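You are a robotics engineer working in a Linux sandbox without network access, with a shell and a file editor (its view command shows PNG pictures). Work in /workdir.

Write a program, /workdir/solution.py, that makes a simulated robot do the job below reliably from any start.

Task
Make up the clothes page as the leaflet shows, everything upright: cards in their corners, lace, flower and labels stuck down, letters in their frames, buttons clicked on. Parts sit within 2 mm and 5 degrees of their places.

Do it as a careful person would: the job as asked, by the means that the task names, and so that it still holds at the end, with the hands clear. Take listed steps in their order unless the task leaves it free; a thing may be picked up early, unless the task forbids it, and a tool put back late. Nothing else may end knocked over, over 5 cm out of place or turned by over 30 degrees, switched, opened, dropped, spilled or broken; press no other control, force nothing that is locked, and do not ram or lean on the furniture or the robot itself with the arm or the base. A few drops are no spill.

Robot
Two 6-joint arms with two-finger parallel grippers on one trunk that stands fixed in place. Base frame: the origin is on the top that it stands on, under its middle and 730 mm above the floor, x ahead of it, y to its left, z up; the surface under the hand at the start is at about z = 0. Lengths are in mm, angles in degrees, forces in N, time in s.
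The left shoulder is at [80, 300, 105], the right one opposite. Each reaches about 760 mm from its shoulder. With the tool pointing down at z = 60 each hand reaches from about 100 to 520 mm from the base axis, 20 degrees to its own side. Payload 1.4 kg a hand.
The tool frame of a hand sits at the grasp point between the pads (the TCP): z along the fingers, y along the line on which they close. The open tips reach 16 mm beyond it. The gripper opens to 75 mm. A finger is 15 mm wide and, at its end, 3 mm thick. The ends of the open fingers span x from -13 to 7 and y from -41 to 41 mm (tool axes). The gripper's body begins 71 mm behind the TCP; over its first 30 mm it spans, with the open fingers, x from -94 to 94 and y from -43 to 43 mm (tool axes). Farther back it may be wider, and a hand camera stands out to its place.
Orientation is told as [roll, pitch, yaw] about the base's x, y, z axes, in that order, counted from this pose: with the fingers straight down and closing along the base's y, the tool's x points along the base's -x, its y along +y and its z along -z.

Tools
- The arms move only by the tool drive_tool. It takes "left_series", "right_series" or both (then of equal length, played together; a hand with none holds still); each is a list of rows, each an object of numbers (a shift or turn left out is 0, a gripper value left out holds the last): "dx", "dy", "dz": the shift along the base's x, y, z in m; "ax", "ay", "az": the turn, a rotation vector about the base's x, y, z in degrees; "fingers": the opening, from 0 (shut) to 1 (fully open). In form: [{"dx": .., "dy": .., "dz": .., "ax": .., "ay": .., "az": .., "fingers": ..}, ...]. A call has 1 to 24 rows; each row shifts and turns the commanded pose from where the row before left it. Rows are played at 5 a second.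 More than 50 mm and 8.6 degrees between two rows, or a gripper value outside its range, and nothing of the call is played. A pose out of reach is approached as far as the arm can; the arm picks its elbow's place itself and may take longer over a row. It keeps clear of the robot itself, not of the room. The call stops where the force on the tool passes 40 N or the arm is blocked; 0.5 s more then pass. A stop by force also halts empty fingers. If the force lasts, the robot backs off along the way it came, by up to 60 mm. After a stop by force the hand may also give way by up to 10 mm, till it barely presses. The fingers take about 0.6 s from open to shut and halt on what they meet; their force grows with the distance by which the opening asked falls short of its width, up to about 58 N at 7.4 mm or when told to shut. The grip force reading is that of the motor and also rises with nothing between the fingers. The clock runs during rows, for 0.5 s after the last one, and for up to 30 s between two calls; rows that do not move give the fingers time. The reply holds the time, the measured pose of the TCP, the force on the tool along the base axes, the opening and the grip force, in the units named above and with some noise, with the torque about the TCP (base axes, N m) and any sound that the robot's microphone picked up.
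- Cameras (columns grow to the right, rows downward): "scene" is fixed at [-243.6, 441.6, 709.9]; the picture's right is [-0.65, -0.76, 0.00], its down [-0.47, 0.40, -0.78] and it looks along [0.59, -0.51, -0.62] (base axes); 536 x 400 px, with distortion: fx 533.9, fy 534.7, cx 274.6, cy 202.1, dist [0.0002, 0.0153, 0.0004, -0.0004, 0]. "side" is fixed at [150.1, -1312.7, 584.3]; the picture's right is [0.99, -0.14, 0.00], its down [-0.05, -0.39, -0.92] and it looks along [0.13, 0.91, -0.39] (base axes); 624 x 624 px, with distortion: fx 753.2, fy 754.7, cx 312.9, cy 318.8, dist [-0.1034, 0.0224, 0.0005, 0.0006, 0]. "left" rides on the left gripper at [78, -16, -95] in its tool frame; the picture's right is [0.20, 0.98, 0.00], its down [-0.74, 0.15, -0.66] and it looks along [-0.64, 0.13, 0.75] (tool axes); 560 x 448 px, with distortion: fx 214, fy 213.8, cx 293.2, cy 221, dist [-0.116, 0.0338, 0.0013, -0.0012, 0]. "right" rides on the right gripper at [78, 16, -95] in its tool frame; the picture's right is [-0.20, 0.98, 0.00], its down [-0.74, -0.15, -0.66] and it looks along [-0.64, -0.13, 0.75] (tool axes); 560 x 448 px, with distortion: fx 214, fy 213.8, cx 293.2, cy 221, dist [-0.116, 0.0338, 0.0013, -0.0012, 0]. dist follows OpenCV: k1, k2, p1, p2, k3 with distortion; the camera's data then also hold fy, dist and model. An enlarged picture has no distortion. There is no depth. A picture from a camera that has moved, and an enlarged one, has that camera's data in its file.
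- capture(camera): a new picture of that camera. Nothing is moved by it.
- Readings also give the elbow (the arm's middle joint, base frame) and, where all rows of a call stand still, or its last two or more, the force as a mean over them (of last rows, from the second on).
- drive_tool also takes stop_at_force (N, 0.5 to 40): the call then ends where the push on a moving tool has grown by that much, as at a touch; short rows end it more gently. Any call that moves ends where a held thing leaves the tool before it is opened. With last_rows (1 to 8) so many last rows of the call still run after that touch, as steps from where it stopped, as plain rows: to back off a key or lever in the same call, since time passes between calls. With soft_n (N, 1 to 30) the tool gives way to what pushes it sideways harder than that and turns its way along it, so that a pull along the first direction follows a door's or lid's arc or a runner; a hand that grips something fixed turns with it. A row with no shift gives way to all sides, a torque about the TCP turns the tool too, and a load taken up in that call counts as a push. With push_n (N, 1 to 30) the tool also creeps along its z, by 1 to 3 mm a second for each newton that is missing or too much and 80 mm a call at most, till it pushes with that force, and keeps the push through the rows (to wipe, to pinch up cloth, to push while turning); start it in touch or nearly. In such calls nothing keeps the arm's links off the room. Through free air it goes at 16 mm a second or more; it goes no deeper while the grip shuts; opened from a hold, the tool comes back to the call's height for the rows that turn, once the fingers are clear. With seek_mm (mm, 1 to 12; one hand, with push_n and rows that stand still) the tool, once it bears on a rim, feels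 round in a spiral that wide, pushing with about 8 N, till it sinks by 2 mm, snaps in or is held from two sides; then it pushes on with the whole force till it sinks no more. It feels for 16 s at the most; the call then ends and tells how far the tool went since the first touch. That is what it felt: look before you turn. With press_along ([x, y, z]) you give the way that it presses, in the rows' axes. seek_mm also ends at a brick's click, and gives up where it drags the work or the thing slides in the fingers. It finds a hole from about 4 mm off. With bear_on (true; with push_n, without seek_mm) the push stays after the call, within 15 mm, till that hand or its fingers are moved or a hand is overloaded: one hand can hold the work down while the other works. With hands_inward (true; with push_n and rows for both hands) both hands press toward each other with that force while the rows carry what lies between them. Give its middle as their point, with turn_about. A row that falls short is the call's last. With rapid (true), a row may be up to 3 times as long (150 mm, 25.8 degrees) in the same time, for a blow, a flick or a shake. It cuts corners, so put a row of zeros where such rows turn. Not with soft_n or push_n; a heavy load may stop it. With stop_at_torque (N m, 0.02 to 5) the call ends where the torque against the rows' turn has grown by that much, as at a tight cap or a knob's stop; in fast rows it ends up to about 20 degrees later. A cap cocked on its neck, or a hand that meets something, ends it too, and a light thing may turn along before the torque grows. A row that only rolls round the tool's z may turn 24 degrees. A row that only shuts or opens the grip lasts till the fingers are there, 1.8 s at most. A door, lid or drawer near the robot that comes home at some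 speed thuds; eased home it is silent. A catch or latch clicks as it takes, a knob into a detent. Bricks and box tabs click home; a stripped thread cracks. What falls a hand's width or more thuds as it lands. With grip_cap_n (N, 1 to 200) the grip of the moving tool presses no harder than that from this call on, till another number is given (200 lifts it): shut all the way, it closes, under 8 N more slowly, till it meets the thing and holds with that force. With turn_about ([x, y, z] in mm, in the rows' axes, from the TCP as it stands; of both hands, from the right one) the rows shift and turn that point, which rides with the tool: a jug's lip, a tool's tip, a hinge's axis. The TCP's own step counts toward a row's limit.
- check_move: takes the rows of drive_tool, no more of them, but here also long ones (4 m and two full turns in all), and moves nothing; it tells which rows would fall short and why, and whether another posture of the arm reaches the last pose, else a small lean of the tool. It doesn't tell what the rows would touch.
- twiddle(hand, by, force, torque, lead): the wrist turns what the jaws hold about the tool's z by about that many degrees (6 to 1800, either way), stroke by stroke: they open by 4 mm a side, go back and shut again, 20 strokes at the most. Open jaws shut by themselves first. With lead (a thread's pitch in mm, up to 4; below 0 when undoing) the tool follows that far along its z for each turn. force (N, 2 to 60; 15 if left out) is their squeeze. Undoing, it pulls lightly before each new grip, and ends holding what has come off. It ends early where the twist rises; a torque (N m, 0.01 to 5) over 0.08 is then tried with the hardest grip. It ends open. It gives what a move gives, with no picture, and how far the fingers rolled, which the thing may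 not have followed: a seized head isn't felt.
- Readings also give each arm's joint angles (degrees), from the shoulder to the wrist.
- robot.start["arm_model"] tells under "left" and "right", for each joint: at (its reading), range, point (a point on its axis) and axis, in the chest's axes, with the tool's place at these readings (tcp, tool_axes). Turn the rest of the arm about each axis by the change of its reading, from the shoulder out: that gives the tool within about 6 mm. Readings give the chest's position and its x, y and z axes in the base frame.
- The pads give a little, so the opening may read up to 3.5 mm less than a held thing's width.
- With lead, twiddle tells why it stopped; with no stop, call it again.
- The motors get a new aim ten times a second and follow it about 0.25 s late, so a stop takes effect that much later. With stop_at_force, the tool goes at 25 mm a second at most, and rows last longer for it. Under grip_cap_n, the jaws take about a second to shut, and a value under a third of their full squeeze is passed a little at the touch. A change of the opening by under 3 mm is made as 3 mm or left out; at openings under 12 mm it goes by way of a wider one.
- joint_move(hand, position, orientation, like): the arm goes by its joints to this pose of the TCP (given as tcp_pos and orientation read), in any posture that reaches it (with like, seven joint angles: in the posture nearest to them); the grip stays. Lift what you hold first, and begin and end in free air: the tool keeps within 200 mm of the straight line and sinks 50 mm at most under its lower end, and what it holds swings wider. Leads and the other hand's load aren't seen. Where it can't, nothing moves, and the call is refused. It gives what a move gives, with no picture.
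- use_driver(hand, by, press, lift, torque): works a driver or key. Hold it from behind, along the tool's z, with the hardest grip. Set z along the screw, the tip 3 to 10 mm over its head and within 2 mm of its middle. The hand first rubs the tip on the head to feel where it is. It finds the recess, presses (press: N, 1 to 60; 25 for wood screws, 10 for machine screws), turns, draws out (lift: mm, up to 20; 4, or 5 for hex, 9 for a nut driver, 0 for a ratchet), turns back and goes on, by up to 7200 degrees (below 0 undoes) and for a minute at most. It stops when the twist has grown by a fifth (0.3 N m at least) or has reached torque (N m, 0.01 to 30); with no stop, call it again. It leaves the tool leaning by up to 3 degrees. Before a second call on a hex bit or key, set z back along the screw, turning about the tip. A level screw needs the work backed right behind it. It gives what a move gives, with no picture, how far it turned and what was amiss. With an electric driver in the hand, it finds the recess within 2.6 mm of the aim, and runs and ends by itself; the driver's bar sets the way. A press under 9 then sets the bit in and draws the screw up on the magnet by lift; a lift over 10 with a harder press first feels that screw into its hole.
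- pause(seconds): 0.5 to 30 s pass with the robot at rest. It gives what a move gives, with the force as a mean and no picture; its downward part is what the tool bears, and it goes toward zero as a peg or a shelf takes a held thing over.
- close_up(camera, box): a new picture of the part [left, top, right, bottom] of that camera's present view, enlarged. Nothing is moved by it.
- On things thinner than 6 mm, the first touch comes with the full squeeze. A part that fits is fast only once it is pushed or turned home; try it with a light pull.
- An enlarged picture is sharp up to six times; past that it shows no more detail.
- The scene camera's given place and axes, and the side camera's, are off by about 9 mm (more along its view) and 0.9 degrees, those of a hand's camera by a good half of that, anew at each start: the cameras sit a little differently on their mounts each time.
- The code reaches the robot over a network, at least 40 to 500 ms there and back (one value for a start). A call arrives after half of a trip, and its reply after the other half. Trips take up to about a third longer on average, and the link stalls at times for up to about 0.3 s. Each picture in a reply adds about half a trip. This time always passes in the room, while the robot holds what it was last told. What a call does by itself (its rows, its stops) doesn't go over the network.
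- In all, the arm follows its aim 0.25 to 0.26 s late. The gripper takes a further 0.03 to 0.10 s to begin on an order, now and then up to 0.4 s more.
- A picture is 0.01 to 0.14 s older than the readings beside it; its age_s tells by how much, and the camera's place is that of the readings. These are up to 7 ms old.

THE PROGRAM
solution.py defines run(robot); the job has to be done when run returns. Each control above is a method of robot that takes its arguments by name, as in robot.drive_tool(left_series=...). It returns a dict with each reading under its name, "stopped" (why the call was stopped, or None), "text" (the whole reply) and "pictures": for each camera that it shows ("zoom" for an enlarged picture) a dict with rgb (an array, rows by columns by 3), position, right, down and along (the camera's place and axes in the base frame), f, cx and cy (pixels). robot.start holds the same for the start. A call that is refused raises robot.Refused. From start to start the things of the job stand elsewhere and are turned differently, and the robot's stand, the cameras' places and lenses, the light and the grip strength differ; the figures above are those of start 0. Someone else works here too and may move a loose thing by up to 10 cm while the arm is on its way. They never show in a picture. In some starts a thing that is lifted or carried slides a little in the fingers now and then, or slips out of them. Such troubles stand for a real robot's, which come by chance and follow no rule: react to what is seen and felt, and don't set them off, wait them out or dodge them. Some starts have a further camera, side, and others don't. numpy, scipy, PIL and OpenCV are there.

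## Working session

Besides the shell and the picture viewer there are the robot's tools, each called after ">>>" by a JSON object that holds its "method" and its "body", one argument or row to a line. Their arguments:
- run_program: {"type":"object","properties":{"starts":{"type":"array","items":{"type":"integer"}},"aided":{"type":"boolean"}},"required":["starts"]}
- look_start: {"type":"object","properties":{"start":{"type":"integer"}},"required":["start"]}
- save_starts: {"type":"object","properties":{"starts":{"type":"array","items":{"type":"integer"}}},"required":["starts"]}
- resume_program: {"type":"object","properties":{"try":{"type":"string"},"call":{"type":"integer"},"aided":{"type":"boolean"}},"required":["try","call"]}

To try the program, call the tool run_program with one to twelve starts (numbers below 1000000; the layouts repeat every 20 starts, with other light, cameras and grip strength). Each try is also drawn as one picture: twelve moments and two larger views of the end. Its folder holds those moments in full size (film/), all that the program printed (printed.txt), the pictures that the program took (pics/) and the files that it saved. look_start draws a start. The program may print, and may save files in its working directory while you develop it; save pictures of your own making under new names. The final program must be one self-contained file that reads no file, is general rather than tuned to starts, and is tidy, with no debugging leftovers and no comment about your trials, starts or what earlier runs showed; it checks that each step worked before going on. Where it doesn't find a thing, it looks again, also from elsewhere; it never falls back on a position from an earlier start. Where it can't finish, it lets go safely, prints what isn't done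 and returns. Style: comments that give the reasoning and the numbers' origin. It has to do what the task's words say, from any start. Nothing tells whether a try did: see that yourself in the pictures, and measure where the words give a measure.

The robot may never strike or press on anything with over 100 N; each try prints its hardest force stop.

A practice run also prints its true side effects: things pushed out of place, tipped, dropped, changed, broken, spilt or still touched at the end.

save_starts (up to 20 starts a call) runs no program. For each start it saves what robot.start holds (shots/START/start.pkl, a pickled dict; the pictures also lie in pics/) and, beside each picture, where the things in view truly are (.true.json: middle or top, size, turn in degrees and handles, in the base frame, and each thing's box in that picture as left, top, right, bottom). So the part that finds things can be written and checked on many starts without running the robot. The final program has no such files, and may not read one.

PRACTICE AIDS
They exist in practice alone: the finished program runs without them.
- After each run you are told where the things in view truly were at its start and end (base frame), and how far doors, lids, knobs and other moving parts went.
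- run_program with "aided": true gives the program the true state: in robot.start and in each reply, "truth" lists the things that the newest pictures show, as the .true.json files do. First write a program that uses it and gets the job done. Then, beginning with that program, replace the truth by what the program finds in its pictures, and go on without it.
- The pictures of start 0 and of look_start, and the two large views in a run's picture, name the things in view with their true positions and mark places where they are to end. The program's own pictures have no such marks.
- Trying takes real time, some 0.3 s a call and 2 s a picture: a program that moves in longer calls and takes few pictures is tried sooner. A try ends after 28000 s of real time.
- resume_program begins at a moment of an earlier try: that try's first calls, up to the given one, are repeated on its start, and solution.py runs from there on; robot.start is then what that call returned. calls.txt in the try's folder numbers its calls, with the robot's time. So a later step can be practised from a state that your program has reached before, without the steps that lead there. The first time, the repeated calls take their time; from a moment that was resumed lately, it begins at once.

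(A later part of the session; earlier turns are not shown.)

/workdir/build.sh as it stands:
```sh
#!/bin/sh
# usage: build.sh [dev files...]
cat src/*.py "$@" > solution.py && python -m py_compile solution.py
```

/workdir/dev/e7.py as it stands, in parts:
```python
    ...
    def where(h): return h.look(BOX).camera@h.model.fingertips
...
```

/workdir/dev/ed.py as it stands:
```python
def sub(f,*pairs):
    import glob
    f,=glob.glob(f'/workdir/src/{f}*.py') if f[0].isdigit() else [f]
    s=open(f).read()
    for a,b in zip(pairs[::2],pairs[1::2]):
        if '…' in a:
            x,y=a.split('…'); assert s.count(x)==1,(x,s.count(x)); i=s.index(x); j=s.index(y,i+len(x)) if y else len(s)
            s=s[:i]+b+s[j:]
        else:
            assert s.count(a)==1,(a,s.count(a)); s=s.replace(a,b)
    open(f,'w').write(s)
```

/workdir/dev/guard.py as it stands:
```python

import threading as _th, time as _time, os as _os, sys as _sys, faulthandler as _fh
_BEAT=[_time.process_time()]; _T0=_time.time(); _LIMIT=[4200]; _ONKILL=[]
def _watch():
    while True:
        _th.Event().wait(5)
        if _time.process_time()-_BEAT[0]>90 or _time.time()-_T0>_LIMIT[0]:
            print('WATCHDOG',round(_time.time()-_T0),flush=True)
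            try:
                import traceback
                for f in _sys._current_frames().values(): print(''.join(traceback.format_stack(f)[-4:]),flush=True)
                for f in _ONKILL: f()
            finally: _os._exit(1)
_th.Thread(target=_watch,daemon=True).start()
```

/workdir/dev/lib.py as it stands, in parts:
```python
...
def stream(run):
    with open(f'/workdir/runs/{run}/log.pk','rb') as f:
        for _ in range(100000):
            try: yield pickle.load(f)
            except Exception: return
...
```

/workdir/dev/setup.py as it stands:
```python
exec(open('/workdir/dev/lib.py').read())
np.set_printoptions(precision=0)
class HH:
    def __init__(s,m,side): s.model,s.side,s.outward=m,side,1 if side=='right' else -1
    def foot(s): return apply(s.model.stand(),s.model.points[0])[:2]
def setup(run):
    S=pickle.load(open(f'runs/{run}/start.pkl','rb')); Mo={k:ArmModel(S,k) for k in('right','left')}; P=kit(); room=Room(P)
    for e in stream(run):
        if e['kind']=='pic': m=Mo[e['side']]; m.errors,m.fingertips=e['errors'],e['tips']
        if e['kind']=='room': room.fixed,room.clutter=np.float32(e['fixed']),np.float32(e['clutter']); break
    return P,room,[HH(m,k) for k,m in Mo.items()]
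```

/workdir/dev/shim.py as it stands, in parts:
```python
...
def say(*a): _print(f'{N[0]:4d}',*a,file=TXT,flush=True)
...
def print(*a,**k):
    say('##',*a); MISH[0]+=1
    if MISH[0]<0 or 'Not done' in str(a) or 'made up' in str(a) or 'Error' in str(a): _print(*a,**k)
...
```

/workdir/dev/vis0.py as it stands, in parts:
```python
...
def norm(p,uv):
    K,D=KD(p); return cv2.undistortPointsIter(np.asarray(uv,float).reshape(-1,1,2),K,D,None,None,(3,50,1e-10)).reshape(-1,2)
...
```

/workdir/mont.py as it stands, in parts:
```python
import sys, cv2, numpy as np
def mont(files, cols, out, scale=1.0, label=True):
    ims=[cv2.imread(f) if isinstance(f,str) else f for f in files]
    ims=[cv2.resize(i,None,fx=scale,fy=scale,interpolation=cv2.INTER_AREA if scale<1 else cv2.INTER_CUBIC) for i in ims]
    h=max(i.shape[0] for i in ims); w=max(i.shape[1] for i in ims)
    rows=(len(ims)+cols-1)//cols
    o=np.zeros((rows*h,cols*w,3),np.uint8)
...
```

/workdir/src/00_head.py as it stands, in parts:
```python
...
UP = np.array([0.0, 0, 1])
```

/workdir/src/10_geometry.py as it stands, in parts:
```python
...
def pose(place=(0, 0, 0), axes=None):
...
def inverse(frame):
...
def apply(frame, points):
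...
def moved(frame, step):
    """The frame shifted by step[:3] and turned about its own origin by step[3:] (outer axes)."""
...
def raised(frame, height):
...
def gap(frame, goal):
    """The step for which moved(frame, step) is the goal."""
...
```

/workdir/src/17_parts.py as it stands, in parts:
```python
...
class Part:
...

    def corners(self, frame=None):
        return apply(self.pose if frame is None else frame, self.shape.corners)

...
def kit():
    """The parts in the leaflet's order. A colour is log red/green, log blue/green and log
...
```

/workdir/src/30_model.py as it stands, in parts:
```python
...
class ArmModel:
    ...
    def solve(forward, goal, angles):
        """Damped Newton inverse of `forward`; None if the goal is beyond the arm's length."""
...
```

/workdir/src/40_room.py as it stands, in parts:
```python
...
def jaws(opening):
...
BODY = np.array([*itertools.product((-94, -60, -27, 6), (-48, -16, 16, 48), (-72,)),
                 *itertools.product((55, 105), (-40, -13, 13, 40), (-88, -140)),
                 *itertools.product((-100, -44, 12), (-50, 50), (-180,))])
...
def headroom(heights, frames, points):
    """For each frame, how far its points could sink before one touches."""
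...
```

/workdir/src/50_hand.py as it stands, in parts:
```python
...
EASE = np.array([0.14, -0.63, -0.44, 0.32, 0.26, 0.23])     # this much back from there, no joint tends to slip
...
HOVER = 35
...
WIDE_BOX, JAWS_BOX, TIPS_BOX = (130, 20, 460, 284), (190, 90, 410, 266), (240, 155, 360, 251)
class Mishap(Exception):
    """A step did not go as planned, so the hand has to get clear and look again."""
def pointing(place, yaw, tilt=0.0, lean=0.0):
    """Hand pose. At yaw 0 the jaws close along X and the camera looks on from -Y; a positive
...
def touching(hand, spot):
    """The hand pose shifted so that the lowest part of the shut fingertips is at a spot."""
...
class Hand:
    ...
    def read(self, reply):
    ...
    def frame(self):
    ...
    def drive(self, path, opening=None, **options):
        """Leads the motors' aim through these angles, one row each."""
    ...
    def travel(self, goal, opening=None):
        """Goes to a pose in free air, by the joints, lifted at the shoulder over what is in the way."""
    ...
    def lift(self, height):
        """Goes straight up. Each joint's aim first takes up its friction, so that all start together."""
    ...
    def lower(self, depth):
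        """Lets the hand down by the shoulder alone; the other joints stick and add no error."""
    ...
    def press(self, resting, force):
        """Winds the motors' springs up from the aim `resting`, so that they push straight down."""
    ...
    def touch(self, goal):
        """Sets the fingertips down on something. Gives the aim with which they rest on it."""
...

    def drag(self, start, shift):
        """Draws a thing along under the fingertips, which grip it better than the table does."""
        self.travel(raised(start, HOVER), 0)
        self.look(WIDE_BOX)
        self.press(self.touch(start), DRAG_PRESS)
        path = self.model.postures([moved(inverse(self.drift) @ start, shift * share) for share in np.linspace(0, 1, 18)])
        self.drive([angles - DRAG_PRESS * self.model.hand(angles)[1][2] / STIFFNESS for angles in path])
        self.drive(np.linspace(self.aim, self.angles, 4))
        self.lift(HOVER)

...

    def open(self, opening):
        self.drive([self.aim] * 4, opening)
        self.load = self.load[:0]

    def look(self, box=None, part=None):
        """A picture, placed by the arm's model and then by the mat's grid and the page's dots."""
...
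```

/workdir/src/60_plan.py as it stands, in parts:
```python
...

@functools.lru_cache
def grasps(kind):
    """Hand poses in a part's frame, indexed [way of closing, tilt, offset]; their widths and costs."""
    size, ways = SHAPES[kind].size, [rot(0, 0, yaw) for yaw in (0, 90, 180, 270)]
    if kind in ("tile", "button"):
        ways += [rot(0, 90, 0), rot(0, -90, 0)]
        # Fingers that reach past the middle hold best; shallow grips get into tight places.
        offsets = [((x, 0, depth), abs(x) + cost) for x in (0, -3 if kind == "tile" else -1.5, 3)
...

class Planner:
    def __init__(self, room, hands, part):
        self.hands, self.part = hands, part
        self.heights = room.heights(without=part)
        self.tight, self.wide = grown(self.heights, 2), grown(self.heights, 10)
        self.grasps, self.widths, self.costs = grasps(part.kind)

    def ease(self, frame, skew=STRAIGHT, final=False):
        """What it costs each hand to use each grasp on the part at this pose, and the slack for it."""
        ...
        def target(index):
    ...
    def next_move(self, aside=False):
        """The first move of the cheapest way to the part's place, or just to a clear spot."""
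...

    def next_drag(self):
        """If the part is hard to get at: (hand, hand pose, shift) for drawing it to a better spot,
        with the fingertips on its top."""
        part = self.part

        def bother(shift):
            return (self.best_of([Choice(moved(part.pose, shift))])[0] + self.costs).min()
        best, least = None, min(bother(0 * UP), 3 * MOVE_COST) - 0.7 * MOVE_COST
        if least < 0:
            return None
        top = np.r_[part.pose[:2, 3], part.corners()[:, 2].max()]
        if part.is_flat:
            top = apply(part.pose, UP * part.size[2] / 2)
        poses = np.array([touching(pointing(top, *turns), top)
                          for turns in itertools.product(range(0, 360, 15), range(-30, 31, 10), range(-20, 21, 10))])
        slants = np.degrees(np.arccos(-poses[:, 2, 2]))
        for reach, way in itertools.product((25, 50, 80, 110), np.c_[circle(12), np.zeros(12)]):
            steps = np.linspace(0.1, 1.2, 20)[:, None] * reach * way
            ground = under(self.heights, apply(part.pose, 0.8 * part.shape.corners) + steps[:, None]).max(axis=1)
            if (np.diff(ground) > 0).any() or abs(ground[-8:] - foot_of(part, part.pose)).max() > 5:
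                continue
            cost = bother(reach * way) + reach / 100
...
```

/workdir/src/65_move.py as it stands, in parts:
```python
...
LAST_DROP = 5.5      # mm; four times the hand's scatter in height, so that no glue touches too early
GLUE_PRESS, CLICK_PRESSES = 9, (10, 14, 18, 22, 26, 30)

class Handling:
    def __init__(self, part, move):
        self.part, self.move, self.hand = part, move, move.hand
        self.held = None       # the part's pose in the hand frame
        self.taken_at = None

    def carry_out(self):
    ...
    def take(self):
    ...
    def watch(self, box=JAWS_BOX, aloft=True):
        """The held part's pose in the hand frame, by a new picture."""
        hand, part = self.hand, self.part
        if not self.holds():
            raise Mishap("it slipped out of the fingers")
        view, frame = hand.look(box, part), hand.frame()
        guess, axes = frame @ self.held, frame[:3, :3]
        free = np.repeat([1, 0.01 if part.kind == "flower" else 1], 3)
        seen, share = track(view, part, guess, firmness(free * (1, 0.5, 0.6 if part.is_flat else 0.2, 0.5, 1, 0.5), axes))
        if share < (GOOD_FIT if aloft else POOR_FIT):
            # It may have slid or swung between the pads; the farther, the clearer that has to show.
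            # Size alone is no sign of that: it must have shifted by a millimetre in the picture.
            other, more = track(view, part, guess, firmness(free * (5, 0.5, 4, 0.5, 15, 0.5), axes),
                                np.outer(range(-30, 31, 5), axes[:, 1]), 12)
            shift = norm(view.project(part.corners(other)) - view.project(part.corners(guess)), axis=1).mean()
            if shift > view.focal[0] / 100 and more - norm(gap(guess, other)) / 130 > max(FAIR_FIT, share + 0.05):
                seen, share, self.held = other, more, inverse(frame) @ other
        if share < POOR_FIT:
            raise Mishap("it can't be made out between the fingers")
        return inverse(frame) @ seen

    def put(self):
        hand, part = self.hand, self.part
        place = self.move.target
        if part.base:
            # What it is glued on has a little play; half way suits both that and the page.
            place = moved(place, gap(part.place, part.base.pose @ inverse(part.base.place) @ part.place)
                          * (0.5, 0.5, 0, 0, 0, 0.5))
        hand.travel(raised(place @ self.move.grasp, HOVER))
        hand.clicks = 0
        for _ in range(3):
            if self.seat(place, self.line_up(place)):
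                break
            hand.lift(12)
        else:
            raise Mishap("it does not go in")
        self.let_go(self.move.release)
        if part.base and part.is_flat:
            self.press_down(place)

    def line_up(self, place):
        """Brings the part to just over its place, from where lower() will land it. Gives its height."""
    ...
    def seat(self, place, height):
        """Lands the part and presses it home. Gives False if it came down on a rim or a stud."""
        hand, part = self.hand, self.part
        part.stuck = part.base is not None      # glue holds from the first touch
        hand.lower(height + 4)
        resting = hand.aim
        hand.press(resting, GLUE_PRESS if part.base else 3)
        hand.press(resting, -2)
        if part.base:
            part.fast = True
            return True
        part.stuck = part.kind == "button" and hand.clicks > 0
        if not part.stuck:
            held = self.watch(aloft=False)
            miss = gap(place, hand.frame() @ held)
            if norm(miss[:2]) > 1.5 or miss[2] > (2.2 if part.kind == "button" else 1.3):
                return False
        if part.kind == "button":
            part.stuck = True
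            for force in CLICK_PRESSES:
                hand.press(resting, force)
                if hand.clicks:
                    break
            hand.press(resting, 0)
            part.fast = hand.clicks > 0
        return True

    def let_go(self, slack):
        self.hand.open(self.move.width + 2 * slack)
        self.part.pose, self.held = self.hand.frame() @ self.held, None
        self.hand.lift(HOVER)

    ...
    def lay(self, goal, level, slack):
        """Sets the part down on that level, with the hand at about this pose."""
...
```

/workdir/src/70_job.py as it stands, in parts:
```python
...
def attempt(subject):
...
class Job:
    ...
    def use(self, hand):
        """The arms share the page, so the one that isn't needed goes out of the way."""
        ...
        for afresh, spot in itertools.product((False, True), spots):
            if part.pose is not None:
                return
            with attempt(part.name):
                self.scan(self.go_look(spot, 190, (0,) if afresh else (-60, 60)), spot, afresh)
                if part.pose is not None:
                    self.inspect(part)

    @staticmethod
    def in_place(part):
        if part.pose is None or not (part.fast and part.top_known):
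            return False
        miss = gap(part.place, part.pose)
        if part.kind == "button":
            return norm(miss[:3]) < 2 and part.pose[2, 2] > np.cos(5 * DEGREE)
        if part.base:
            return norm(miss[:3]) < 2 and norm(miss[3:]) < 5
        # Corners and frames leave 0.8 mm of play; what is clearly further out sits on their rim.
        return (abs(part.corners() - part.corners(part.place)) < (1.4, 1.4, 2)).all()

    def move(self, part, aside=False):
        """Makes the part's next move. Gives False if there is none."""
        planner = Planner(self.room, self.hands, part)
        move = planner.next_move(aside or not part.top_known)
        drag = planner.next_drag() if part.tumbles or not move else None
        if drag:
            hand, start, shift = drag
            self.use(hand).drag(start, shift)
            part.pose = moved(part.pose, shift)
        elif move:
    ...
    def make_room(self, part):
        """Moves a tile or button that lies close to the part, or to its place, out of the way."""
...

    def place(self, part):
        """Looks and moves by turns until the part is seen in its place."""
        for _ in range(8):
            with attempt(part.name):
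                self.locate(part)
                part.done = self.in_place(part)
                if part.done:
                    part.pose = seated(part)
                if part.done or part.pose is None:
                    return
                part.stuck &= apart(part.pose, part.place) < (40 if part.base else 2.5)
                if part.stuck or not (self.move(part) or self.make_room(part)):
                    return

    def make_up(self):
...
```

```bash
cd /workdir && ./lg 024_start64 353 387; ./lg 024_start64 448 483; grep "PLACED brands" runs/024_start64/log.txt
```

```text
 353 ## DROP grey label [115.5 -26.4 39.2]
 355 ## grey label: dropped
 358 id grey label [115.5 -24.5 6] 8 -> [119.8 -26.5 8 0 0 -2.6] True d12 b0
 358 MOVE grey label right tilt 0 0 idx 0 1 7 3 skew [0 0] slack 6.0 6.0 final
 361 track grey label [0 0.2 0 0 0 1.7] 0.51 d50 b43
 363 shut 12.1 20.8
 364 track grey label [0.2 -0.2 0 0 0 0.2] 0.43 d19 b0
 367 track grey label [0.2 -0.3 -0.2 0 -0.1 -0.1] 0.35 d85 b22
 367 track grey label [-1.3 -0.2 -2.3 0.2 19 0.3] 0.94 d85 b22
 367 watch [0.6 1.4 32.5 0.3 19.3 0.1] dots 85
 369 watch [-0.8 -1.2 7.5 -0.1 -0.3 0.2] dots 26
 373 watch [-1.5 0.6 6.5 0.9 1.1 -0.2] dots 24
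 374 lower 10.5 F [-0.07, -0.52, 2.1] at [25.7 -37.4 10.5]
 375 press 9 F [-0.37, -0.48, 10.16] at [24.1 -37.2 8]
 376 press -2 F [-0.25, -0.16, 0.16] at [27.9 -37.6 11.3]
 381 lower 10.7 F [-0.48, -0.57, 4.67] at [21.9 -37.4 9.4]
 382 press 9 F [-0.99, -0.64, 10.94] at [21.1 -37.8 8.1]
 383 press -2 F [-0.3, 0.29, 3.2] at [22 -37.2 9.9]
 387 id grey label [22.8 -37.9 8.5] 8 -> [23.1 -37.7 8 0 0 0] True d13 b0
 387 FAILED grey label [2.1 -0.7 0 0 0 0] t 640.6
 448 ## DROP black label [27.4 -82.1 39.2]
 450 ## black label: dropped
 453 id black label [27.3 -78.7 15] 8 -> [25.6 -75.8 8 0 0 5.2] True d9 b0
 454 MOVE black label left tilt 0 0 idx 1 2 7 0 skew [0 0] slack 6.0 6.0 final
 460 shut 39.0 23.0
 464 watch [-0.3 -2.4 29.7 -0.1 0.8 -0.1] dots 69
 466 watch [0 0.5 10.6 0.1 -0.1 -0.1] dots 37
 468 watch [0.5 0.1 5.3 0.1 -0.5 -0.3] dots 39
 469 lower 9.3 F [-0.64, 1.18, 1.54] at [21.1 -69.7 6.1]
 470 press 9 F [-0.89, 0.61, 9.81] at [20.8 -71.3 4.1]
 471 press -2 F [-0.29, 0.42, -0.02] at [23.1 -68.9 6.4]
 476 lower 9.5 F [-0.28, 0.49, 1.73] at [20.4 -70.8 10.5]
 477 press 9 F [-1.04, 1.26, 10.01] at [19.9 -72.4 8.8]
 478 press -2 F [-1.08, 0.67, 2.14] at [20.7 -70.6 10.8]
 483 id black label [23 -70.1 8.2] 8 -> [22.9 -69.8 8 0 0 -0.3] True d9 b0
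 483 FAILED black label [1.9 1.2 0 0 0 -0.3] t 765.9
 267 PLACED brands card [-0.3  0.3  0.   0.   0.  -0.4] t 133.6
```

```bash
cd /workdir && cat > dev/final.py <<'E'
# final errors of glued parts (at look_over) against page and base; shift since placing
exec(open('/workdir/dev/lib.py').read())
import re
K={p.name:p for p in kit()}; R=collections.defaultdict(list)
for run in [os.path.basename(d) for a in sys.argv[1:] for d in sorted(glob.glob(f'/workdir/runs/{a}*'))]:
    txt=open(f'/workdir/runs/{run}/log.txt').read(); first={}
    for m in re.finditer(r'(?:PLACED|FAILED) ([a-z]+(?: [a-z]+)?) \[(.*?)\]',txt):
        g=np.array(m[2].split(),float)[:2]
        if norm(g)<4: first.setdefault(m[1],g)
    last={}
    for e in stream(run):
        if e['kind']=='track' and e['share']>.75 and norm(gap(K[e['part']].place,e['out'])[:3])<4: last[e['part']]=gap(K[e['part']].place,e['out'])[:2]
    for n,g in last.items():
        p=K[n]
        if n not in first: continue
        b=p.base; b=b.base if b and b.base else b
        R[n if p.kind=='card' else p.kind].append(np.r_[first[n],g,g-(last.get(b.name,0) if b else 0)])
for k,a in R.items():
    a=np.array(a); q=lambda x:np.percentile(norm(x,axis=1),(50,90,100))
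    print(f'{k:12s}',len(a),'mean',a[:,2:4].mean(0),'placed',q(a[:,:2]),'end',q(a[:,2:4]),'rel',q(a[:,4:]),'shift',q(a[:,2:4]-a[:,:2]))
E
timeout 550 python dev/final.py 022 023 024
```

```text
outfit card  24 mean [-0.32 -0.13] placed [0.48 0.84 0.92] end [0.43 0.7  0.86] rel [0.43 0.7  0.86] shift [0.08 0.13 0.39]
floral card  22 mean [-0.    0.57] placed [0.64 0.72 0.82] end [0.76 0.93 0.95] rel [0.76 0.93 0.95] shift [0.52 1.08 1.56]
style card   22 mean [-0.33 -0.07] placed [0.51 0.64 0.71] end [0.55 0.63 0.8 ] rel [0.55 0.63 0.8 ] shift [0.08 0.19 0.29]
brands card  23 mean [-0.63 -0.22] placed [0.7  0.92 0.95] end [0.76 1.03 1.18] rel [0.76 1.03 1.18] shift [0.4  0.64 1.22]
lace         20 mean [-0.21  0.5 ] placed [0.81 1.09 1.27] end [0.9  1.26 1.39] rel [0.68 1.17 1.35] shift [0.17 0.29 0.37]
flower       20 mean [-0.43  0.2 ] placed [0.98 1.54 1.94] end [0.85 1.49 1.74] rel [1.13 1.94 2.11] shift [0.21 0.38 0.61]
label        67 mean [-0.32 -0.64] placed [0.86 1.44 2.25] end [0.96 1.53 2.28] rel [0.72 1.24 2.1 ] shift [0.19 0.82 1.35]
```

```bash
cd /workdir && cp -r src /tmp/src_024 && cat > /tmp/e.py <<'E'
exec(open('/workdir/dev/ed.py').read())
sub('50','''    def drag(self, start, shift):''','''    def dab(self, goal, force):
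        """Presses on something with the fingertips. They leave it briskly, for a fading push would drag it."""
        self.travel(raised(goal, HOVER), 0)
        self.look(WIDE_BOX)
        resting = self.touch(goal)
        above = self.model.solve(self.model.hand, raised(self.model.hand(self.angles)[0], HOVER), self.angles)
        self.press(resting, force)
        self.drive([self.aim] * 5 + [above] * 2)

    def drag(self, start, shift):''',
'''    def open(self, opening):
        self.drive([self.aim] * 4, opening)''','''    def open(self, opening, steady=False):
        self.drive([self.angles - self.lag + EASE if steady else self.aim] * 4, opening)''')
sub('17','''    def corners(self, frame=None):''','''    def target(self):
        """Where to lay it. The card under a glued part has a little play; half way suits both it and the page."""
        if not self.base:
            return self.place
        card = self.base.base or self.base
        return moved(self.place, gap(self.place, card.pose @ inverse(card.place) @ self.place) * (0.5, 0.5, 0, 0, 0, 0.5))

    def corners(self, frame=None):''')
sub('65','''        place = self.move.target
        if part.base:…    def line_up''','''        place = part.target() if part.base else self.move.target
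        hand.travel(raised(place @ self.move.grasp, HOVER))
        if part.base:
            # Glue takes at a light push but not under the part's own weight. So the part is let go
            # just clear of its place, and can be checked and taken up again before it is pressed down.
            hand.lower(self.line_up(place) - LOOSE_GAP)
            part.stuck = (hand.frame() @ self.seen)[2, 3] - place[2, 3] < 0.3
            self.let_go(self.move.release, steady=True)
            return
        hand.clicks = 0
        for _ in range(3):
            if self.seat(place, self.line_up(place)):
                self.let_go(self.move.release)
                return
            hand.lift(12)
        raise Mishap("it does not go in")

''','''        return inverse(frame) @ seen

''','''        self.seen = inverse(frame) @ seen
        return self.seen

''','''        self.taken_at = None
''','''        self.seen = None       # the same by the last picture alone
        self.taken_at = None
''','''        part.stuck = part.base is not None      # glue holds from the first touch
''','','''GLUE_PRESS if part.base else 3)''','3)','''        if part.base:
            part.fast = True
            return True
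''','','''    def let_go(self, slack):
        self.hand.open(self.move.width + 2 * slack)''','''    def let_go(self, slack, steady=False):
        self.hand.open(self.move.width + 2 * slack, steady)''','''    def press_down(self, place):…    def lay(''','',
'''GLUE_PRESS, CLICK''','''LOOSE_GAP = 2        # mm; three times the scatter of a short descent
GLUE_PRESS, CLICK''')
sub('60','''    def next_drag(self):''','''    def touches(self, steps=(0 * UP,)):
        """(cost, hand, hand pose) for setting the shut fingertips on the part's top, as upright as
        may be, and going through these steps from there."""
        part = self.part
        top = np.r_[part.pose[:2, 3], part.corners()[:, 2].max()]
        if part.is_flat:
            top = apply(part.pose, UP * part.size[2] / 2)
        poses = pose(top) @ fingertip_poses()
        along = np.concatenate([pose(step) @ poses for step in (*steps, UP * HOVER)])
        clear = (headroom(self.wide, along, BODY) > 6) & (headroom(self.tight, along, jaws(0)) > 1)
        options = []
        for hand in self.hands:
            spare = np.where(clear, hand.model.spare(along), 0).reshape(-1, len(poses)).min(axis=0)
            costs = np.where(spare > 3, np.degrees(np.arccos(-poses[:, 2, 2])) / 20 + 1 / np.maximum(spare, 1), np.inf)
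            options.append((costs.min() + 0.3 * hand.parked, hand, poses[costs.argmin()]))
        return min(options, key=lambda option: option[0])

    def next_drag(self):''','''        top = np.r_[part.pose[:2, 3], part.corners()[:, 2].max()]
        if part.is_flat:
            top = apply(part.pose, UP * part.size[2] / 2)
        poses = np.array([touching(…        for reach, way in''','','''            along = np.concatenate([pose(step) @ poses for step in (*steps[::6]…        return best''','''            if cost < least:
                extra, hand, start = self.touches(steps[::6])
                if cost + extra < least:
                    best, least = (hand, start, reach * way), cost + extra
''','''class Planner:''','''@functools.lru_cache
def fingertip_poses():
    return np.array([touching(pointing(0 * UP, *turns), 0 * UP)
                     for turns in itertools.product(range(0, 360, 15), range(-30, 31, 10), range(-20, 21, 10))])


class Planner:''')
sub('70','''        for _ in range(8):
            with attempt(part.name):''','''        for allowed in np.linspace(0.7, 1.7, 9):
            with attempt(part.name):''','''                if part.stuck or not (self.move(part) or self.make_room(part)):
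                    return
''','''                if part.base and not part.fast and (part.stuck or self.lies_within(part, allowed)):
                    self.press_down(part)
                elif part.stuck or not (self.move(part) or self.make_room(part)):
                    return
''','''    def place(self, part):''','''    @staticmethod
    def lies_within(part, allowed):
        miss = gap(part.target(), part.pose)
        return norm(miss[:3]) < allowed and norm(miss[3:]) < 2 * allowed

    def press_down(self, part):
        cost, hand, goal = Planner(self.room, self.hands, part).touches()
        if not np.isfinite(cost):
            raise Mishap("no hand can get at its top")
        part.stuck = True
        self.use(hand).dab(goal, GLUE_PRESS)
        part.fast = True

    def place(self, part):''')
E
python /tmp/e.py; sed -i 's/s.model,s.side,s.outward=m,side,/s.parked=False; s.model,s.side,s.outward=m,side,/' dev/setup.py
cat > dev/exp25.py <<'E'

# dev: flats only, then a pull test on one glued part
import os
_S=int(os.path.basename(os.getcwd()).split('start')[1])
def make_up(s):
    for _, parts in itertools.groupby([s.parts[k] for k in (1,3,4,5,6,7,8)], lambda part: part.kind):
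        for part in list(parts) * 2:
            if not part.done and (part.base is None or part.base.done): s.place(part)
    if len(JOB)>1 and _S%2==0:
        p=s.parts[(5,8,6,5)[_S//2%4]]; say('## PULL',p.name); m=Planner(s.room,s.hands,p).next_move(); s.use(m.hand); Handling(p,m).take(); raise RuntimeError('pulled')
    JOB.append(s)
Job.make_up=make_up; MAXCALLS[0]=700
E
./build.sh dev/guard.py dev/shim.py dev/exp25.py; timeout 200 python dev/drops.py 3 | tail -1
```

```text
 Counter({'direct': 71, 'drag': 1})
```

>>> {"method": "run_program", "body": {
  "starts": [68,69,70,71,72,73,63],
  "aided": true
}}

```text
start 68: the program ran to its end; ended at 785 s after 462 calls; force stops 0; side effects: page label grey is still touched; picture: runs/025_start68/film.png
truly, at the start (base frame, mm): outfit card middle [453.0, 185.0, 28.0], turned -90.0 degrees; floral card middle [353.0, 310.0, 28.0], turned -90.0 degrees; style card middle [353.0, 185.0, 28.0], turned -90.0 degrees; brands card middle [453.0, 310.0, 28.0], turned -90.0 degrees; lace trim middle [258.0, 290.0, 27.0], turned -90.0 degrees; peach flower middle [258.0, 175.0, 33.0], turned -90.0 degrees; clothing label middle [338.0, -280.0, 28.0], turned -90.0 degrees; clothing label middle [338.0, -365.0, 28.0], turned -90.0 degrees; clothing label middle [338.0, -195.0, 28.0], turned -90.0 degrees; letter tile middle [332.0, -448.0, 6.0], turned -23.0 degrees; letter tile middle [491.0, -358.0, 24.0], turned 140.0 degrees; letter tile middle [506.0, -271.0, 24.0], turned -138.0 degrees; letter tile middle [478.0, -95.0, 24.0], turned 38.0 degrees; letter tile middle [489.0, -400.0, 24.0], turned -154.0 degrees; letter tile middle [465.0, 7.0, 24.0], turned 174.0 degrees; letter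 tile middle [468.0, -250.0, 24.0], turned -94.0 degrees
truly, at the end (base frame, mm): outfit card middle [453.0, 185.0, 28.0], turned -90.0 degrees; floral card middle [362.0, -48.0, 25.0], turned -90.0 degrees; style card middle [353.0, 185.0, 28.0], turned -90.0 degrees; brands card middle [283.0, -49.0, 25.0], turned -90.0 degrees; lace trim middle [363.0, -48.0, 29.0], turned -90.0 degrees; peach flower middle [364.0, -31.0, 39.0], turned -90.0 degrees; clothing label middle [299.0, -42.0, 64.0], turned -90.0 degrees; clothing label middle [283.0, -40.0, 30.0], turned -90.0 degrees; clothing label middle [266.0, -40.0, 30.0], turned -90.0 degrees; letter tile middle [332.0, -448.0, 6.0], turned -23.0 degrees; letter tile middle [491.0, -358.0, 24.0], turned 140.0 degrees; letter tile middle [506.0, -271.0, 24.0], turned -138.0 degrees; letter tile middle [478.0, -95.0, 24.0], turned 38.0 degrees; letter tile middle [489.0, -400.0, 24.0], turned -154.0 degrees; letter tile middle [472.0, -47.0, 24.0], turned 171.0 degrees; letter tile middle [468.0, -250.0, 24.0], turned -94.0 degrees
                                                                                                    ^^^^^^^^^^^^^^^^^^^^^^^^^^^^
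RuntimeError: pulled

calls 462 cpu 46 wall 703 MB 284

start 69: the program ran to its end; ended at 598 s after 350 calls; force stops 0; side effects: none; picture: runs/025_start69/film.png
truly, at the start (base frame, mm): outfit card middle [453.0, 85.0, 28.0], turned -90.0 degrees; floral card middle [353.0, 210.0, 28.0], turned -90.0 degrees; style card middle [353.0, 85.0, 28.0], turned -90.0 degrees; brands card middle [453.0, 210.0, 28.0], turned -90.0 degrees; lace trim middle [258.0, 190.0, 27.0], turned -90.0 degrees; peach flower middle [258.0, 75.0, 33.0], turned -90.0 degrees; clothing label middle [338.0, -380.0, 28.0], turned -90.0 degrees; clothing label middle [338.0, -465.0, 28.0], turned -90.0 degrees; clothing label middle [338.0, -295.0, 28.0], turned -90.0 degrees; letter tile middle [443.0, -535.0, 6.0], turned 88.0 degrees; letter tile middle [389.0, -488.0, 24.0], turned -131.0 degrees; letter tile middle [385.0, -392.0, 24.0], turned -41.0 degrees; letter tile middle [435.0, 21.0, 24.0], turned -144.0 degrees; letter tile middle [504.0, -454.0, 24.0], turned 31.0 degrees; letter tile middle [502.0, -74.0, 24.0], turned 115.0 degrees; letter tile middle [402.0, -352.0, 24.0], turned -116.0 degrees
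truly, at the end (base frame, mm): outfit card middle [453.0, 85.0, 28.0], turned -90.0 degrees; floral card middle [363.0, -150.0, 25.0], turned -90.0 degrees; style card middle [353.0, 85.0, 28.0], turned -90.0 degrees; brands card middle [284.0, -150.0, 25.0], turned -90.0 degrees; lace trim middle [363.0, -149.0, 29.0], turned -90.0 degrees; peach flower middle [364.0, -132.0, 39.0], turned -90.0 degrees; clothing label middle [301.0, -141.0, 30.0], turned -90.0 degrees; clothing label middle [284.0, -141.0, 30.0], turned -90.0 degrees; clothing label middle [267.0, -141.0, 30.0], turned -90.0 degrees; letter tile middle [443.0, -535.0, 6.0], turned 88.0 degrees; letter tile middle [389.0, -488.0, 24.0], turned -131.0 degrees; letter tile middle [385.0, -392.0, 24.0], turned -41.0 degrees; letter tile middle [435.0, 21.0, 24.0], turned -144.0 degrees; letter tile middle [504.0, -454.0, 24.0], turned 31.0 degrees; letter tile middle [502.0, -74.0, 24.0], turned 115.0 degrees; letter tile middle [402.0, -352.0, 24.0], turned -116.0 degrees
Not done: outfit card, style card, letter C, letter L, letter O, letter T, letter H, letter E, letter S, button 1, button 2, button 3, button 4
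calls 350 cpu 37 wall 524 MB 286

start 70: the program ran to its end; ended at 667 s after 409 calls; force stops 0; side effects: page flower is still touched; picture: runs/025_start70/film.png
truly, at the start (base frame, mm): outfit card middle [453.0, 135.0, 28.0], turned -90.0 degrees; floral card middle [353.0, 260.0, 28.0], turned -90.0 degrees; style card middle [353.0, 135.0, 28.0], turned -90.0 degrees; brands card middle [453.0, 260.0, 28.0], turned -90.0 degrees; lace trim middle [258.0, 240.0, 27.0], turned -90.0 degrees; peach flower middle [258.0, 125.0, 33.0], turned -90.0 degrees; clothing label middle [338.0, -330.0, 28.0], turned -90.0 degrees; clothing label middle [338.0, -415.0, 28.0], turned -90.0 degrees; clothing label middle [338.0, -245.0, 28.0], turned -90.0 degrees; letter tile middle [375.0, -298.0, 24.0], turned 51.0 degrees; letter tile middle [525.0, -445.0, 9.0], turned 91.0 degrees; letter tile middle [540.0, -362.0, 6.0], turned -69.0 degrees; letter tile middle [493.0, -120.0, 24.0], turned -16.0 degrees; letter tile middle [458.0, -366.0, 24.0], turned -61.0 degrees; letter tile middle [481.0, -184.0, 24.0], turned 158.0 degrees; letter tile middle [494.0, -307.0, 24.0], turned 55.0 degrees
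truly, at the end (base frame, mm): outfit card middle [453.0, 135.0, 28.0], turned -90.0 degrees; floral card middle [361.0, -99.0, 54.0], turned -90.0 degrees; style card middle [353.0, 135.0, 28.0], turned -90.0 degrees; brands card middle [283.0, -98.0, 25.0], turned -90.0 degrees; lace trim middle [362.0, -99.0, 59.0], turned -90.0 degrees; peach flower middle [363.0, -80.0, 69.0], turned -90.0 degrees; clothing label middle [300.0, -90.0, 30.0], turned -90.0 degrees; clothing label middle [283.0, -90.0, 30.0], turned -90.0 degrees; clothing label middle [266.0, -90.0, 30.0], turned -90.0 degrees; letter tile middle [375.0, -298.0, 24.0], turned 51.0 degrees; letter tile middle [525.0, -445.0, 9.0], turned 91.0 degrees; letter tile middle [540.0, -362.0, 6.0], turned -69.0 degrees; letter tile middle [493.0, -120.0, 24.0], turned -16.0 degrees; letter tile middle [458.0, -366.0, 24.0], turned -61.0 degrees; letter tile middle [481.0, -184.0, 24.0], turned 158.0 degrees; letter tile middle [494.0, -307.0, 24.0], turned 55.0 degrees
                                                                                                    ^^^^^^^^^^^^^^^^^^^^^^^^^^^^
RuntimeError: pulled

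calls 409 cpu 39 wall 605 MB 284

start 71: the program ran to its end; ended at 651 s after 362 calls; force stops 0; side effects: none; picture: runs/025_start71/film.png
truly, at the start (base frame, mm): outfit card middle [453.0, 135.0, 28.0], turned -90.0 degrees; floral card middle [353.0, 260.0, 28.0], turned -90.0 degrees; style card middle [353.0, 135.0, 28.0], turned -90.0 degrees; brands card middle [453.0, 260.0, 28.0], turned -90.0 degrees; lace trim middle [258.0, 240.0, 27.0], turned -90.0 degrees; peach flower middle [258.0, 125.0, 33.0], turned -90.0 degrees; clothing label middle [338.0, -330.0, 28.0], turned -90.0 degrees; clothing label middle [338.0, -415.0, 28.0], turned -90.0 degrees; clothing label middle [338.0, -245.0, 28.0], turned -90.0 degrees; letter tile middle [422.0, -352.0, 24.0], turned 103.0 degrees; letter tile middle [507.0, -423.0, 24.0], turned -46.0 degrees; letter tile middle [510.0, -361.0, 24.0], turned 82.0 degrees; letter tile middle [476.0, 27.0, 24.0], turned 14.0 degrees; letter tile middle [438.0, -445.0, 24.0], turned 31.0 degrees; letter tile middle [478.0, -195.0, 24.0], turned -9.0 degrees; letter tile middle [397.0, -455.0, 24.0], turned 51.0 degrees
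truly, at the end (base frame, mm): outfit card middle [453.0, 135.0, 28.0], turned -90.0 degrees; floral card middle [362.0, -98.0, 25.0], turned -90.0 degrees; style card middle [353.0, 135.0, 28.0], turned -90.0 degrees; brands card middle [282.0, -98.0, 25.0], turned -90.0 degrees; lace trim middle [363.0, -98.0, 29.0], turned -90.0 degrees; peach flower middle [363.0, -81.0, 39.0], turned -90.0 degrees; clothing label middle [300.0, -90.0, 30.0], turned -90.0 degrees; clothing label middle [283.0, -90.0, 30.0], turned -90.0 degrees; clothing label middle [266.0, -90.0, 30.0], turned -90.0 degrees; letter tile middle [422.0, -352.0, 24.0], turned 102.0 degrees; letter tile middle [507.0, -423.0, 24.0], turned -46.0 degrees; letter tile middle [510.0, -361.0, 24.0], turned 82.0 degrees; letter tile middle [476.0, 27.0, 24.0], turned 14.0 degrees; letter tile middle [438.0, -445.0, 24.0], turned 31.0 degrees; letter tile middle [478.0, -195.0, 24.0], turned -9.0 degrees; letter tile middle [397.0, -455.0, 24.0], turned 51.0 degrees
Not done: outfit card, style card, letter C, letter L, letter O, letter T, letter H, letter E, letter S, button 1, button 2, button 3, button 4
calls 362 cpu 36 wall 576 MB 290

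start 72: the program ran to its end; ended at 671 s after 423 calls; force stops 0; side effects: page flower is still touched; picture: runs/025_start72/film.png
truly, at the start (base frame, mm): outfit card middle [453.0, 85.0, 28.0], turned -90.0 degrees; floral card middle [353.0, 210.0, 28.0], turned -90.0 degrees; style card middle [353.0, 85.0, 28.0], turned -90.0 degrees; brands card middle [453.0, 210.0, 28.0], turned -90.0 degrees; lace trim middle [258.0, 190.0, 27.0], turned -90.0 degrees; peach flower middle [258.0, 75.0, 33.0], turned -90.0 degrees; clothing label middle [338.0, -380.0, 28.0], turned -90.0 degrees; clothing label middle [338.0, -465.0, 28.0], turned -90.0 degrees; clothing label middle [338.0, -295.0, 28.0], turned -90.0 degrees; letter tile middle [463.0, -501.0, 24.0], turned -127.0 degrees; letter tile middle [455.0, -440.0, 24.0], turned -119.0 degrees; letter tile middle [412.0, -369.0, 24.0], turned -55.0 degrees; letter tile middle [464.0, -88.0, 24.0], turned -65.0 degrees; letter tile middle [536.0, -509.0, 9.0], turned 69.0 degrees; letter tile middle [478.0, -14.0, 24.0], turned 12.0 degrees; letter tile middle [423.0, -499.0, 24.0], turned 81.0 degrees
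truly, at the end (base frame, mm): outfit card middle [453.0, 85.0, 28.0], turned -90.0 degrees; floral card middle [361.0, -150.0, 57.0], turned -90.0 degrees; style card middle [353.0, 85.0, 28.0], turned -90.0 degrees; brands card middle [284.0, -150.0, 25.0], turned -90.0 degrees; lace trim middle [361.0, -150.0, 62.0], turned -90.0 degrees; peach flower middle [362.0, -131.0, 72.0], turned -90.0 degrees; clothing label middle [301.0, -141.0, 30.0], turned -90.0 degrees; clothing label middle [283.0, -141.0, 30.0], turned -90.0 degrees; clothing label middle [266.0, -141.0, 30.0], turned -90.0 degrees; letter tile middle [463.0, -501.0, 24.0], turned -127.0 degrees; letter tile middle [455.0, -440.0, 24.0], turned -119.0 degrees; letter tile middle [412.0, -369.0, 24.0], turned -55.0 degrees; letter tile middle [464.0, -88.0, 24.0], turned -65.0 degrees; letter tile middle [536.0, -509.0, 9.0], turned 69.0 degrees; letter tile middle [478.0, -14.0, 24.0], turned 12.0 degrees; letter tile middle [423.0, -499.0, 24.0], turned 81.0 degrees
                                                                                                    ^^^^^^^^^^^^^^^^^^^^^^^^^^^^
RuntimeError: pulled

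calls 423 cpu 40 wall 586 MB 283

start 73: the program ran to its end; ended at 801 s after 475 calls; force stops 0; side effects: none; picture: runs/025_start73/film.png
truly, at the start (base frame, mm): outfit card middle [453.0, 185.0, 28.0], turned -90.0 degrees; floral card middle [353.0, 310.0, 28.0], turned -90.0 degrees; style card middle [353.0, 185.0, 28.0], turned -90.0 degrees; brands card middle [453.0, 310.0, 28.0], turned -90.0 degrees; lace trim middle [258.0, 290.0, 27.0], turned -90.0 degrees; peach flower middle [258.0, 175.0, 33.0], turned -90.0 degrees; clothing label middle [338.0, -280.0, 28.0], turned -90.0 degrees; clothing label middle [338.0, -365.0, 28.0], turned -90.0 degrees; clothing label middle [338.0, -195.0, 28.0], turned -90.0 degrees; letter tile middle [445.0, -353.0, 24.0], turned 30.0 degrees; letter tile middle [441.0, -291.0, 24.0], turned -32.0 degrees; letter tile middle [465.0, -405.0, 24.0], turned 10.0 degrees; letter tile middle [491.0, -64.0, 24.0], turned -80.0 degrees; letter tile middle [382.0, -390.0, 24.0], turned -127.0 degrees; letter tile middle [438.0, -147.0, 24.0], turned -103.0 degrees; letter tile middle [431.0, -406.0, 24.0], turned -76.0 degrees
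truly, at the end (base frame, mm): outfit card middle [453.0, 185.0, 28.0], turned -90.0 degrees; floral card middle [362.0, -49.0, 25.0], turned -90.0 degrees; style card middle [353.0, 185.0, 28.0], turned -90.0 degrees; brands card middle [283.0, -50.0, 25.0], turned -90.0 degrees; lace trim middle [363.0, -47.0, 29.0], turned -90.0 degrees; peach flower middle [363.0, -30.0, 39.0], turned -90.0 degrees; clothing label middle [300.0, -41.0, 30.0], turned -90.0 degrees; clothing label middle [283.0, -41.0, 30.0], turned -90.0 degrees; clothing label middle [266.0, -41.0, 30.0], turned -90.0 degrees; letter tile middle [445.0, -353.0, 24.0], turned 30.0 degrees; letter tile middle [441.0, -291.0, 24.0], turned -32.0 degrees; letter tile middle [465.0, -405.0, 24.0], turned 11.0 degrees; letter tile middle [491.0, -64.0, 24.0], turned -80.0 degrees; letter tile middle [382.0, -390.0, 24.0], turned -127.0 degrees; letter tile middle [438.0, -147.0, 24.0], turned -103.0 degrees; letter tile middle [431.0, -406.0, 24.0], turned -76.0 degrees
Not done: outfit card, style card, letter C, letter L, letter O, letter T, letter H, letter E, letter S, button 1, button 2, button 3, button 4
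calls 475 cpu 44 wall 694 MB 285

start 63: the program ran to its end; ended at 607 s after 371 calls; force stops 0; side effects: none; picture: runs/025_start63/film.png
truly, at the start (base frame, mm): outfit card middle [453.0, 235.0, 28.0], turned -90.0 degrees; floral card middle [353.0, 360.0, 28.0], turned -90.0 degrees; style card middle [353.0, 235.0, 28.0], turned -90.0 degrees; brands card middle [453.0, 360.0, 28.0], turned -90.0 degrees; lace trim middle [258.0, 340.0, 27.0], turned -90.0 degrees; peach flower middle [258.0, 225.0, 33.0], turned -90.0 degrees; clothing label middle [338.0, -230.0, 28.0], turned -90.0 degrees; clothing label middle [338.0, -315.0, 28.0], turned -90.0 degrees; clothing label middle [338.0, -145.0, 28.0], turned -90.0 degrees; letter tile middle [522.0, -332.0, 9.0], turned -88.0 degrees; letter tile middle [506.0, -261.0, 24.0], turned 63.0 degrees; letter tile middle [328.0, -374.0, 9.0], turned -5.0 degrees; letter tile middle [392.0, -108.0, 24.0], turned -145.0 degrees; letter tile middle [396.0, -225.0, 24.0], turned -41.0 degrees; letter tile middle [465.0, -37.0, 24.0], turned 92.0 degrees; letter tile middle [436.0, -357.0, 24.0], turned 106.0 degrees
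truly, at the end (base frame, mm): outfit card middle [453.0, 235.0, 28.0], turned -90.0 degrees; floral card middle [363.0, 1.0, 25.0], turned -90.0 degrees; style card middle [353.0, 235.0, 28.0], turned -90.0 degrees; brands card middle [282.0, 1.0, 25.0], turned -90.0 degrees; lace trim middle [364.0, 1.0, 29.0], turned -90.0 degrees; peach flower middle [364.0, 18.0, 39.0], turned -90.0 degrees; clothing label middle [300.0, 9.0, 30.0], turned -90.0 degrees; clothing label middle [283.0, 10.0, 30.0], turned -90.0 degrees; clothing label middle [266.0, 10.0, 30.0], turned -90.0 degrees; letter tile middle [522.0, -332.0, 9.0], turned -88.0 degrees; letter tile middle [506.0, -261.0, 24.0], turned 63.0 degrees; letter tile middle [328.0, -374.0, 9.0], turned -5.0 degrees; letter tile middle [392.0, -108.0, 24.0], turned -145.0 degrees; letter tile middle [396.0, -225.0, 24.0], turned -41.0 degrees; letter tile middle [465.0, -37.0, 24.0], turned 92.0 degrees; letter tile middle [436.0, -357.0, 24.0], turned 106.0 degrees
Not done: outfit card, style card, letter C, letter L, letter O, letter T, letter H, letter E, letter S, button 1, button 2, button 3, button 4
calls 371 cpu 38 wall 553 MB 284
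```

```bash
cd /workdir; timeout 300 python dev/final.py 025; ./sm 025 8 | grep -v "OVER\|Not done\|PULL\|pulled" | cut -c1-90; grep -n "grey" runs/025_start68/log.txt | sed 's/  */ /g' | cut -c1-130
```

```text
floral card  7 mean [-0.03 -0.14] placed [0.57 0.92 1.12] end [0.39 0.51 0.52] rel [0.39 0.51 0.52] shift [0.55 1.07 1.33]
brands card  7 mean [-0.01 -0.03] placed [0.67 0.78 0.85] end [0.76 0.94 1.01] rel [0.76 0.94 1.01] shift [0.62 1.07 1.13]
lace         7 mean [-0.44 -0.23] placed [0.32 0.69 1.06] end [0.34 1.53 2.06] rel [0.33 1.42 2.24] shift [0.32 1.2  2.34]
flower       7 mean [-0.27  0.15] placed [0.73 1.25 1.7 ] end [0.84 1.27 1.34] rel [0.84 1.55 1.59] shift [0.26 0.45 0.55]
label        21 mean [-0.41  0.07] placed [0.5  0.81 1.12] end [0.69 0.86 1.38] rel [0.64 0.93 1.08] shift [0.15 0.53 0.63]
== 025_start63 moves 8
== 025_start68 moves 10
== 025_start69 moves 7
== 025_start70 moves 9
== 025_start71 moves 7
== 025_start72 moves 10
== 025_start73 moves 12
4: 51 id grey label [ 77.5 141.5 0. ] 14 -> None True d0 b13
7: 54 id grey label [-308. 119. 0.] 14 -> None True d0 b0
22: 88 id grey label [252. 165.5 0. ] 14 -> None True d0 b12
28: 97 id grey label [264. 0.5 0. ] 14 -> [259.8 0.8 6. 0. 0.2 0.2] True d0 b0
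132: 318 id grey label [259.8 0.8 6. ] 8 -> [260.2 0.7 6. 0. 0. 0.4] True d0 b0
133: 318 MOVE grey label right tilt 0 0 idx 0 0 7 0 skew [0. 0.] slack 6.0 6.0 final
139: 342 id grey label [ 19.6 -37.2 11.8] 8 -> [ 19.9 -36.9 8. 0. -0. -0.5] True d15 b0
140: 342 MOVE grey label right tilt 0 0 idx 0 1 7 0 skew [0. 0.] slack 6.0 6.0 final
146: 361 id grey label [ 20.5 -37.1 8.9] 8 -> [ 20.3 -37.1 8. 0. -0. 0.1] True d14 b0
149: 371 id grey label [ 20.3 -37.1 8. ] 8 -> [ 20.6 -37. 8. 0. -0. -0.2] True d12 b0
150: 371 PLACED grey label [-0.4 0. 0. 0. 0. -0.2] t 617.7
193: 450 ## PULL grey label
```

```bash
cd /workdir && ./lg 025_start68 318 371; ./lg 025_start68 450 470; cat > dev/forces.py <<'E'
exec(open('/workdir/dev/lib.py').read())
a,b=int(sys.argv[2]),int(sys.argv[3])
for e in stream(sys.argv[1]):
    if e['kind']=='move' and a<=e['n']<=b: r=e['reply']; s=e['side']; print(e['n'],r['t'],r[s+'_tcp_pos'],r.get(s+'_mean force',r[s+'_force']),r[s+'_gripper_width'])
E
python dev/forces.py 025_start68 455 463;  grep -h "press 9" runs/025*/log.txt | sed 's/.*F //; s/ at.*//' | tr '\n' ' '
```

```text
 318 id grey label [259.8 0.8 6] 8 -> [260.2 0.7 6 0 0 0.4] True d0 b0
 318 MOVE grey label right tilt 0 0 idx 0 0 7 0 skew [0 0] slack 6.0 6.0 final
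 324 shut 39.2 21.2
 328 watch [0.9 1.3 35.9 0.2 0.4 0.1] dots 170
 330 watch [-1 -1.3 9.7 0.1 -0.1 0.2] dots 78
 336 watch [-1.1 0.6 6.2 1 0.5 -0.3] dots 74
 337 lower 4.2 F [0.14, -0.25, 0.33] at [19.6 -38.3 10.2]
 342 id grey label [19.6 -37.2 11.8] 8 -> [19.9 -36.9 8 0 0 -0.5] True d15 b0
 342 MOVE grey label right tilt 0 0 idx 0 1 7 0 skew [0 0] slack 6.0 6.0 final
 347 shut 12.4 21.9
 351 watch [-1.5 0.7 31.7 -0.3 -0.8 -0.6] dots 115
 353 watch [-0.2 -1.6 7.5 -0.3 -0.1 0.3] dots 35
 355 watch [-1.3 0.3 6 0.6 0.7 0] dots 36
 356 lower 4.0 F [-0.7, -0.84, -0.2] at [21.8 -36.8 7.2]
 361 id grey label [20.5 -37.1 8.9] 8 -> [20.3 -37.1 8 0 0 0.1] True d14 b0
 365 lower 9.0 F [-0.34, -0.3, 4.2] at [20.5 -37.1 10]
 366 press 9 F [-0.38, -0.52, 11.24] at [20.5 -37.9 8.9]
 371 id grey label [20.3 -37.1 8] 8 -> [20.6 -37 8 0 0 -0.2] True d12 b0
 371 PLACED grey label [-0.4 0 0 0 0 -0.2] t 617.7
 450 track brands card [-1 1.1 0 -0.1 0 -0.2] 0.40 d102 b0
 450 track brands card [0.4 1.2 0 -0.1 -0.1 0.3] 0.75 d102 b0
 450 track brands card [-1 1.2 0 -0.1 -0.1 0.3] 0.75 d102 b0
 450 track brands card [-0.2 0 0 -0.1 0 0.7] 0.43 d102 b0
 450 track brands card [1.1 -0.6 0 0 0 -2.1] 0.38 d102 b0
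 450 track brands card [-1 -1.1 0 -0.1 0 0.1] 0.81 d102 b0
 450 track brands card [0 -0.1 0 -1.9 -0.3 -0.1] 0.94 d102 b0
 450 OVER ['outfit card', 'style card', 'letter C', 'letter L', 'letter O', 'letter T', 'letter H', 'letter E', 'letter S', 'button 1', 'button 2', 'button 3', 'button 4']
 450 ## PULL grey label
 460 shut 39.2 21.8
 462 Traceback (most recent call last):
455 770.0 [301.8, -43.9, 44.2] [-0.25, 0.16, 0.5] 52.0
456 772.9 [301.0, -45.4, 45.1] [-0.3, -0.45, 0.31] 52.0
457 775.7 [302.1, -43.2, 46.7] [-0.16, -0.06, 0.33] 52.0
458 778.5 [301.7, -44.0, 47.2] [-0.43, -0.06, 0.67] 52.0
459 781.3 [300.6, -43.9, 46.4] [-0.12, 0.13, 0.24] 52.0
460 782.9 [300.8, -43.7, 46.7] [0.4, 0.38, 0.19] 39.2
462 785.0 [298.3, -44.9, 80.5] [-1.0, -0.9, -0.8] 39.2
[-0.77, 0.97, 9.13] [-0.71, 0.63, 9.16] [-0.49, -0.59, 10.72] [-0.56, -0.55, 10.38] [-0.28, -0.21, 10.74] [1.08, -0.33, 12.35] [-0.73, -0.46, 10.26] [-0.38, -0.52, 11.24] [-0.98, -0.49, 11.26] [-0.45, -0.6, 10.85] [-0.68, -0.05, 9.93] [-0.39, -0.12, 11.32] [-0.65, -0.5, 11.55] [-0.29, -0.24, 10.88] [-0.86, -0.83, 11.47] [-0.67, -0.44, 10.41] [-0.8, -0.55, 10.31] [0.12, -0.32, 10.37] [0.04, -0.03, 11.27] [-0.51, -0.15, 10.99] [-0.46, -0.7, 10.81] [-0.29, -0.34, 10.37] [-0.54, -0.36, 11.18] [-0.56, -0.47, 11.25] [-0.23, -0.16, 11.6] [-0.5, -0.15, 10.33] [-0.71, -0.02, 10.49] [-0.21, -0.26, 11.34] [-0.57, -0.02, 11.91] [-0.4, 0.17, 11.21] [-0.18, -0.05, 9.92] [-0.5, -0.29, 9.92] [-0.21, -0.13, 9.36] [-0.4, -0.38, 10.87] [-0.53, -0.47, 10.71] 
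```

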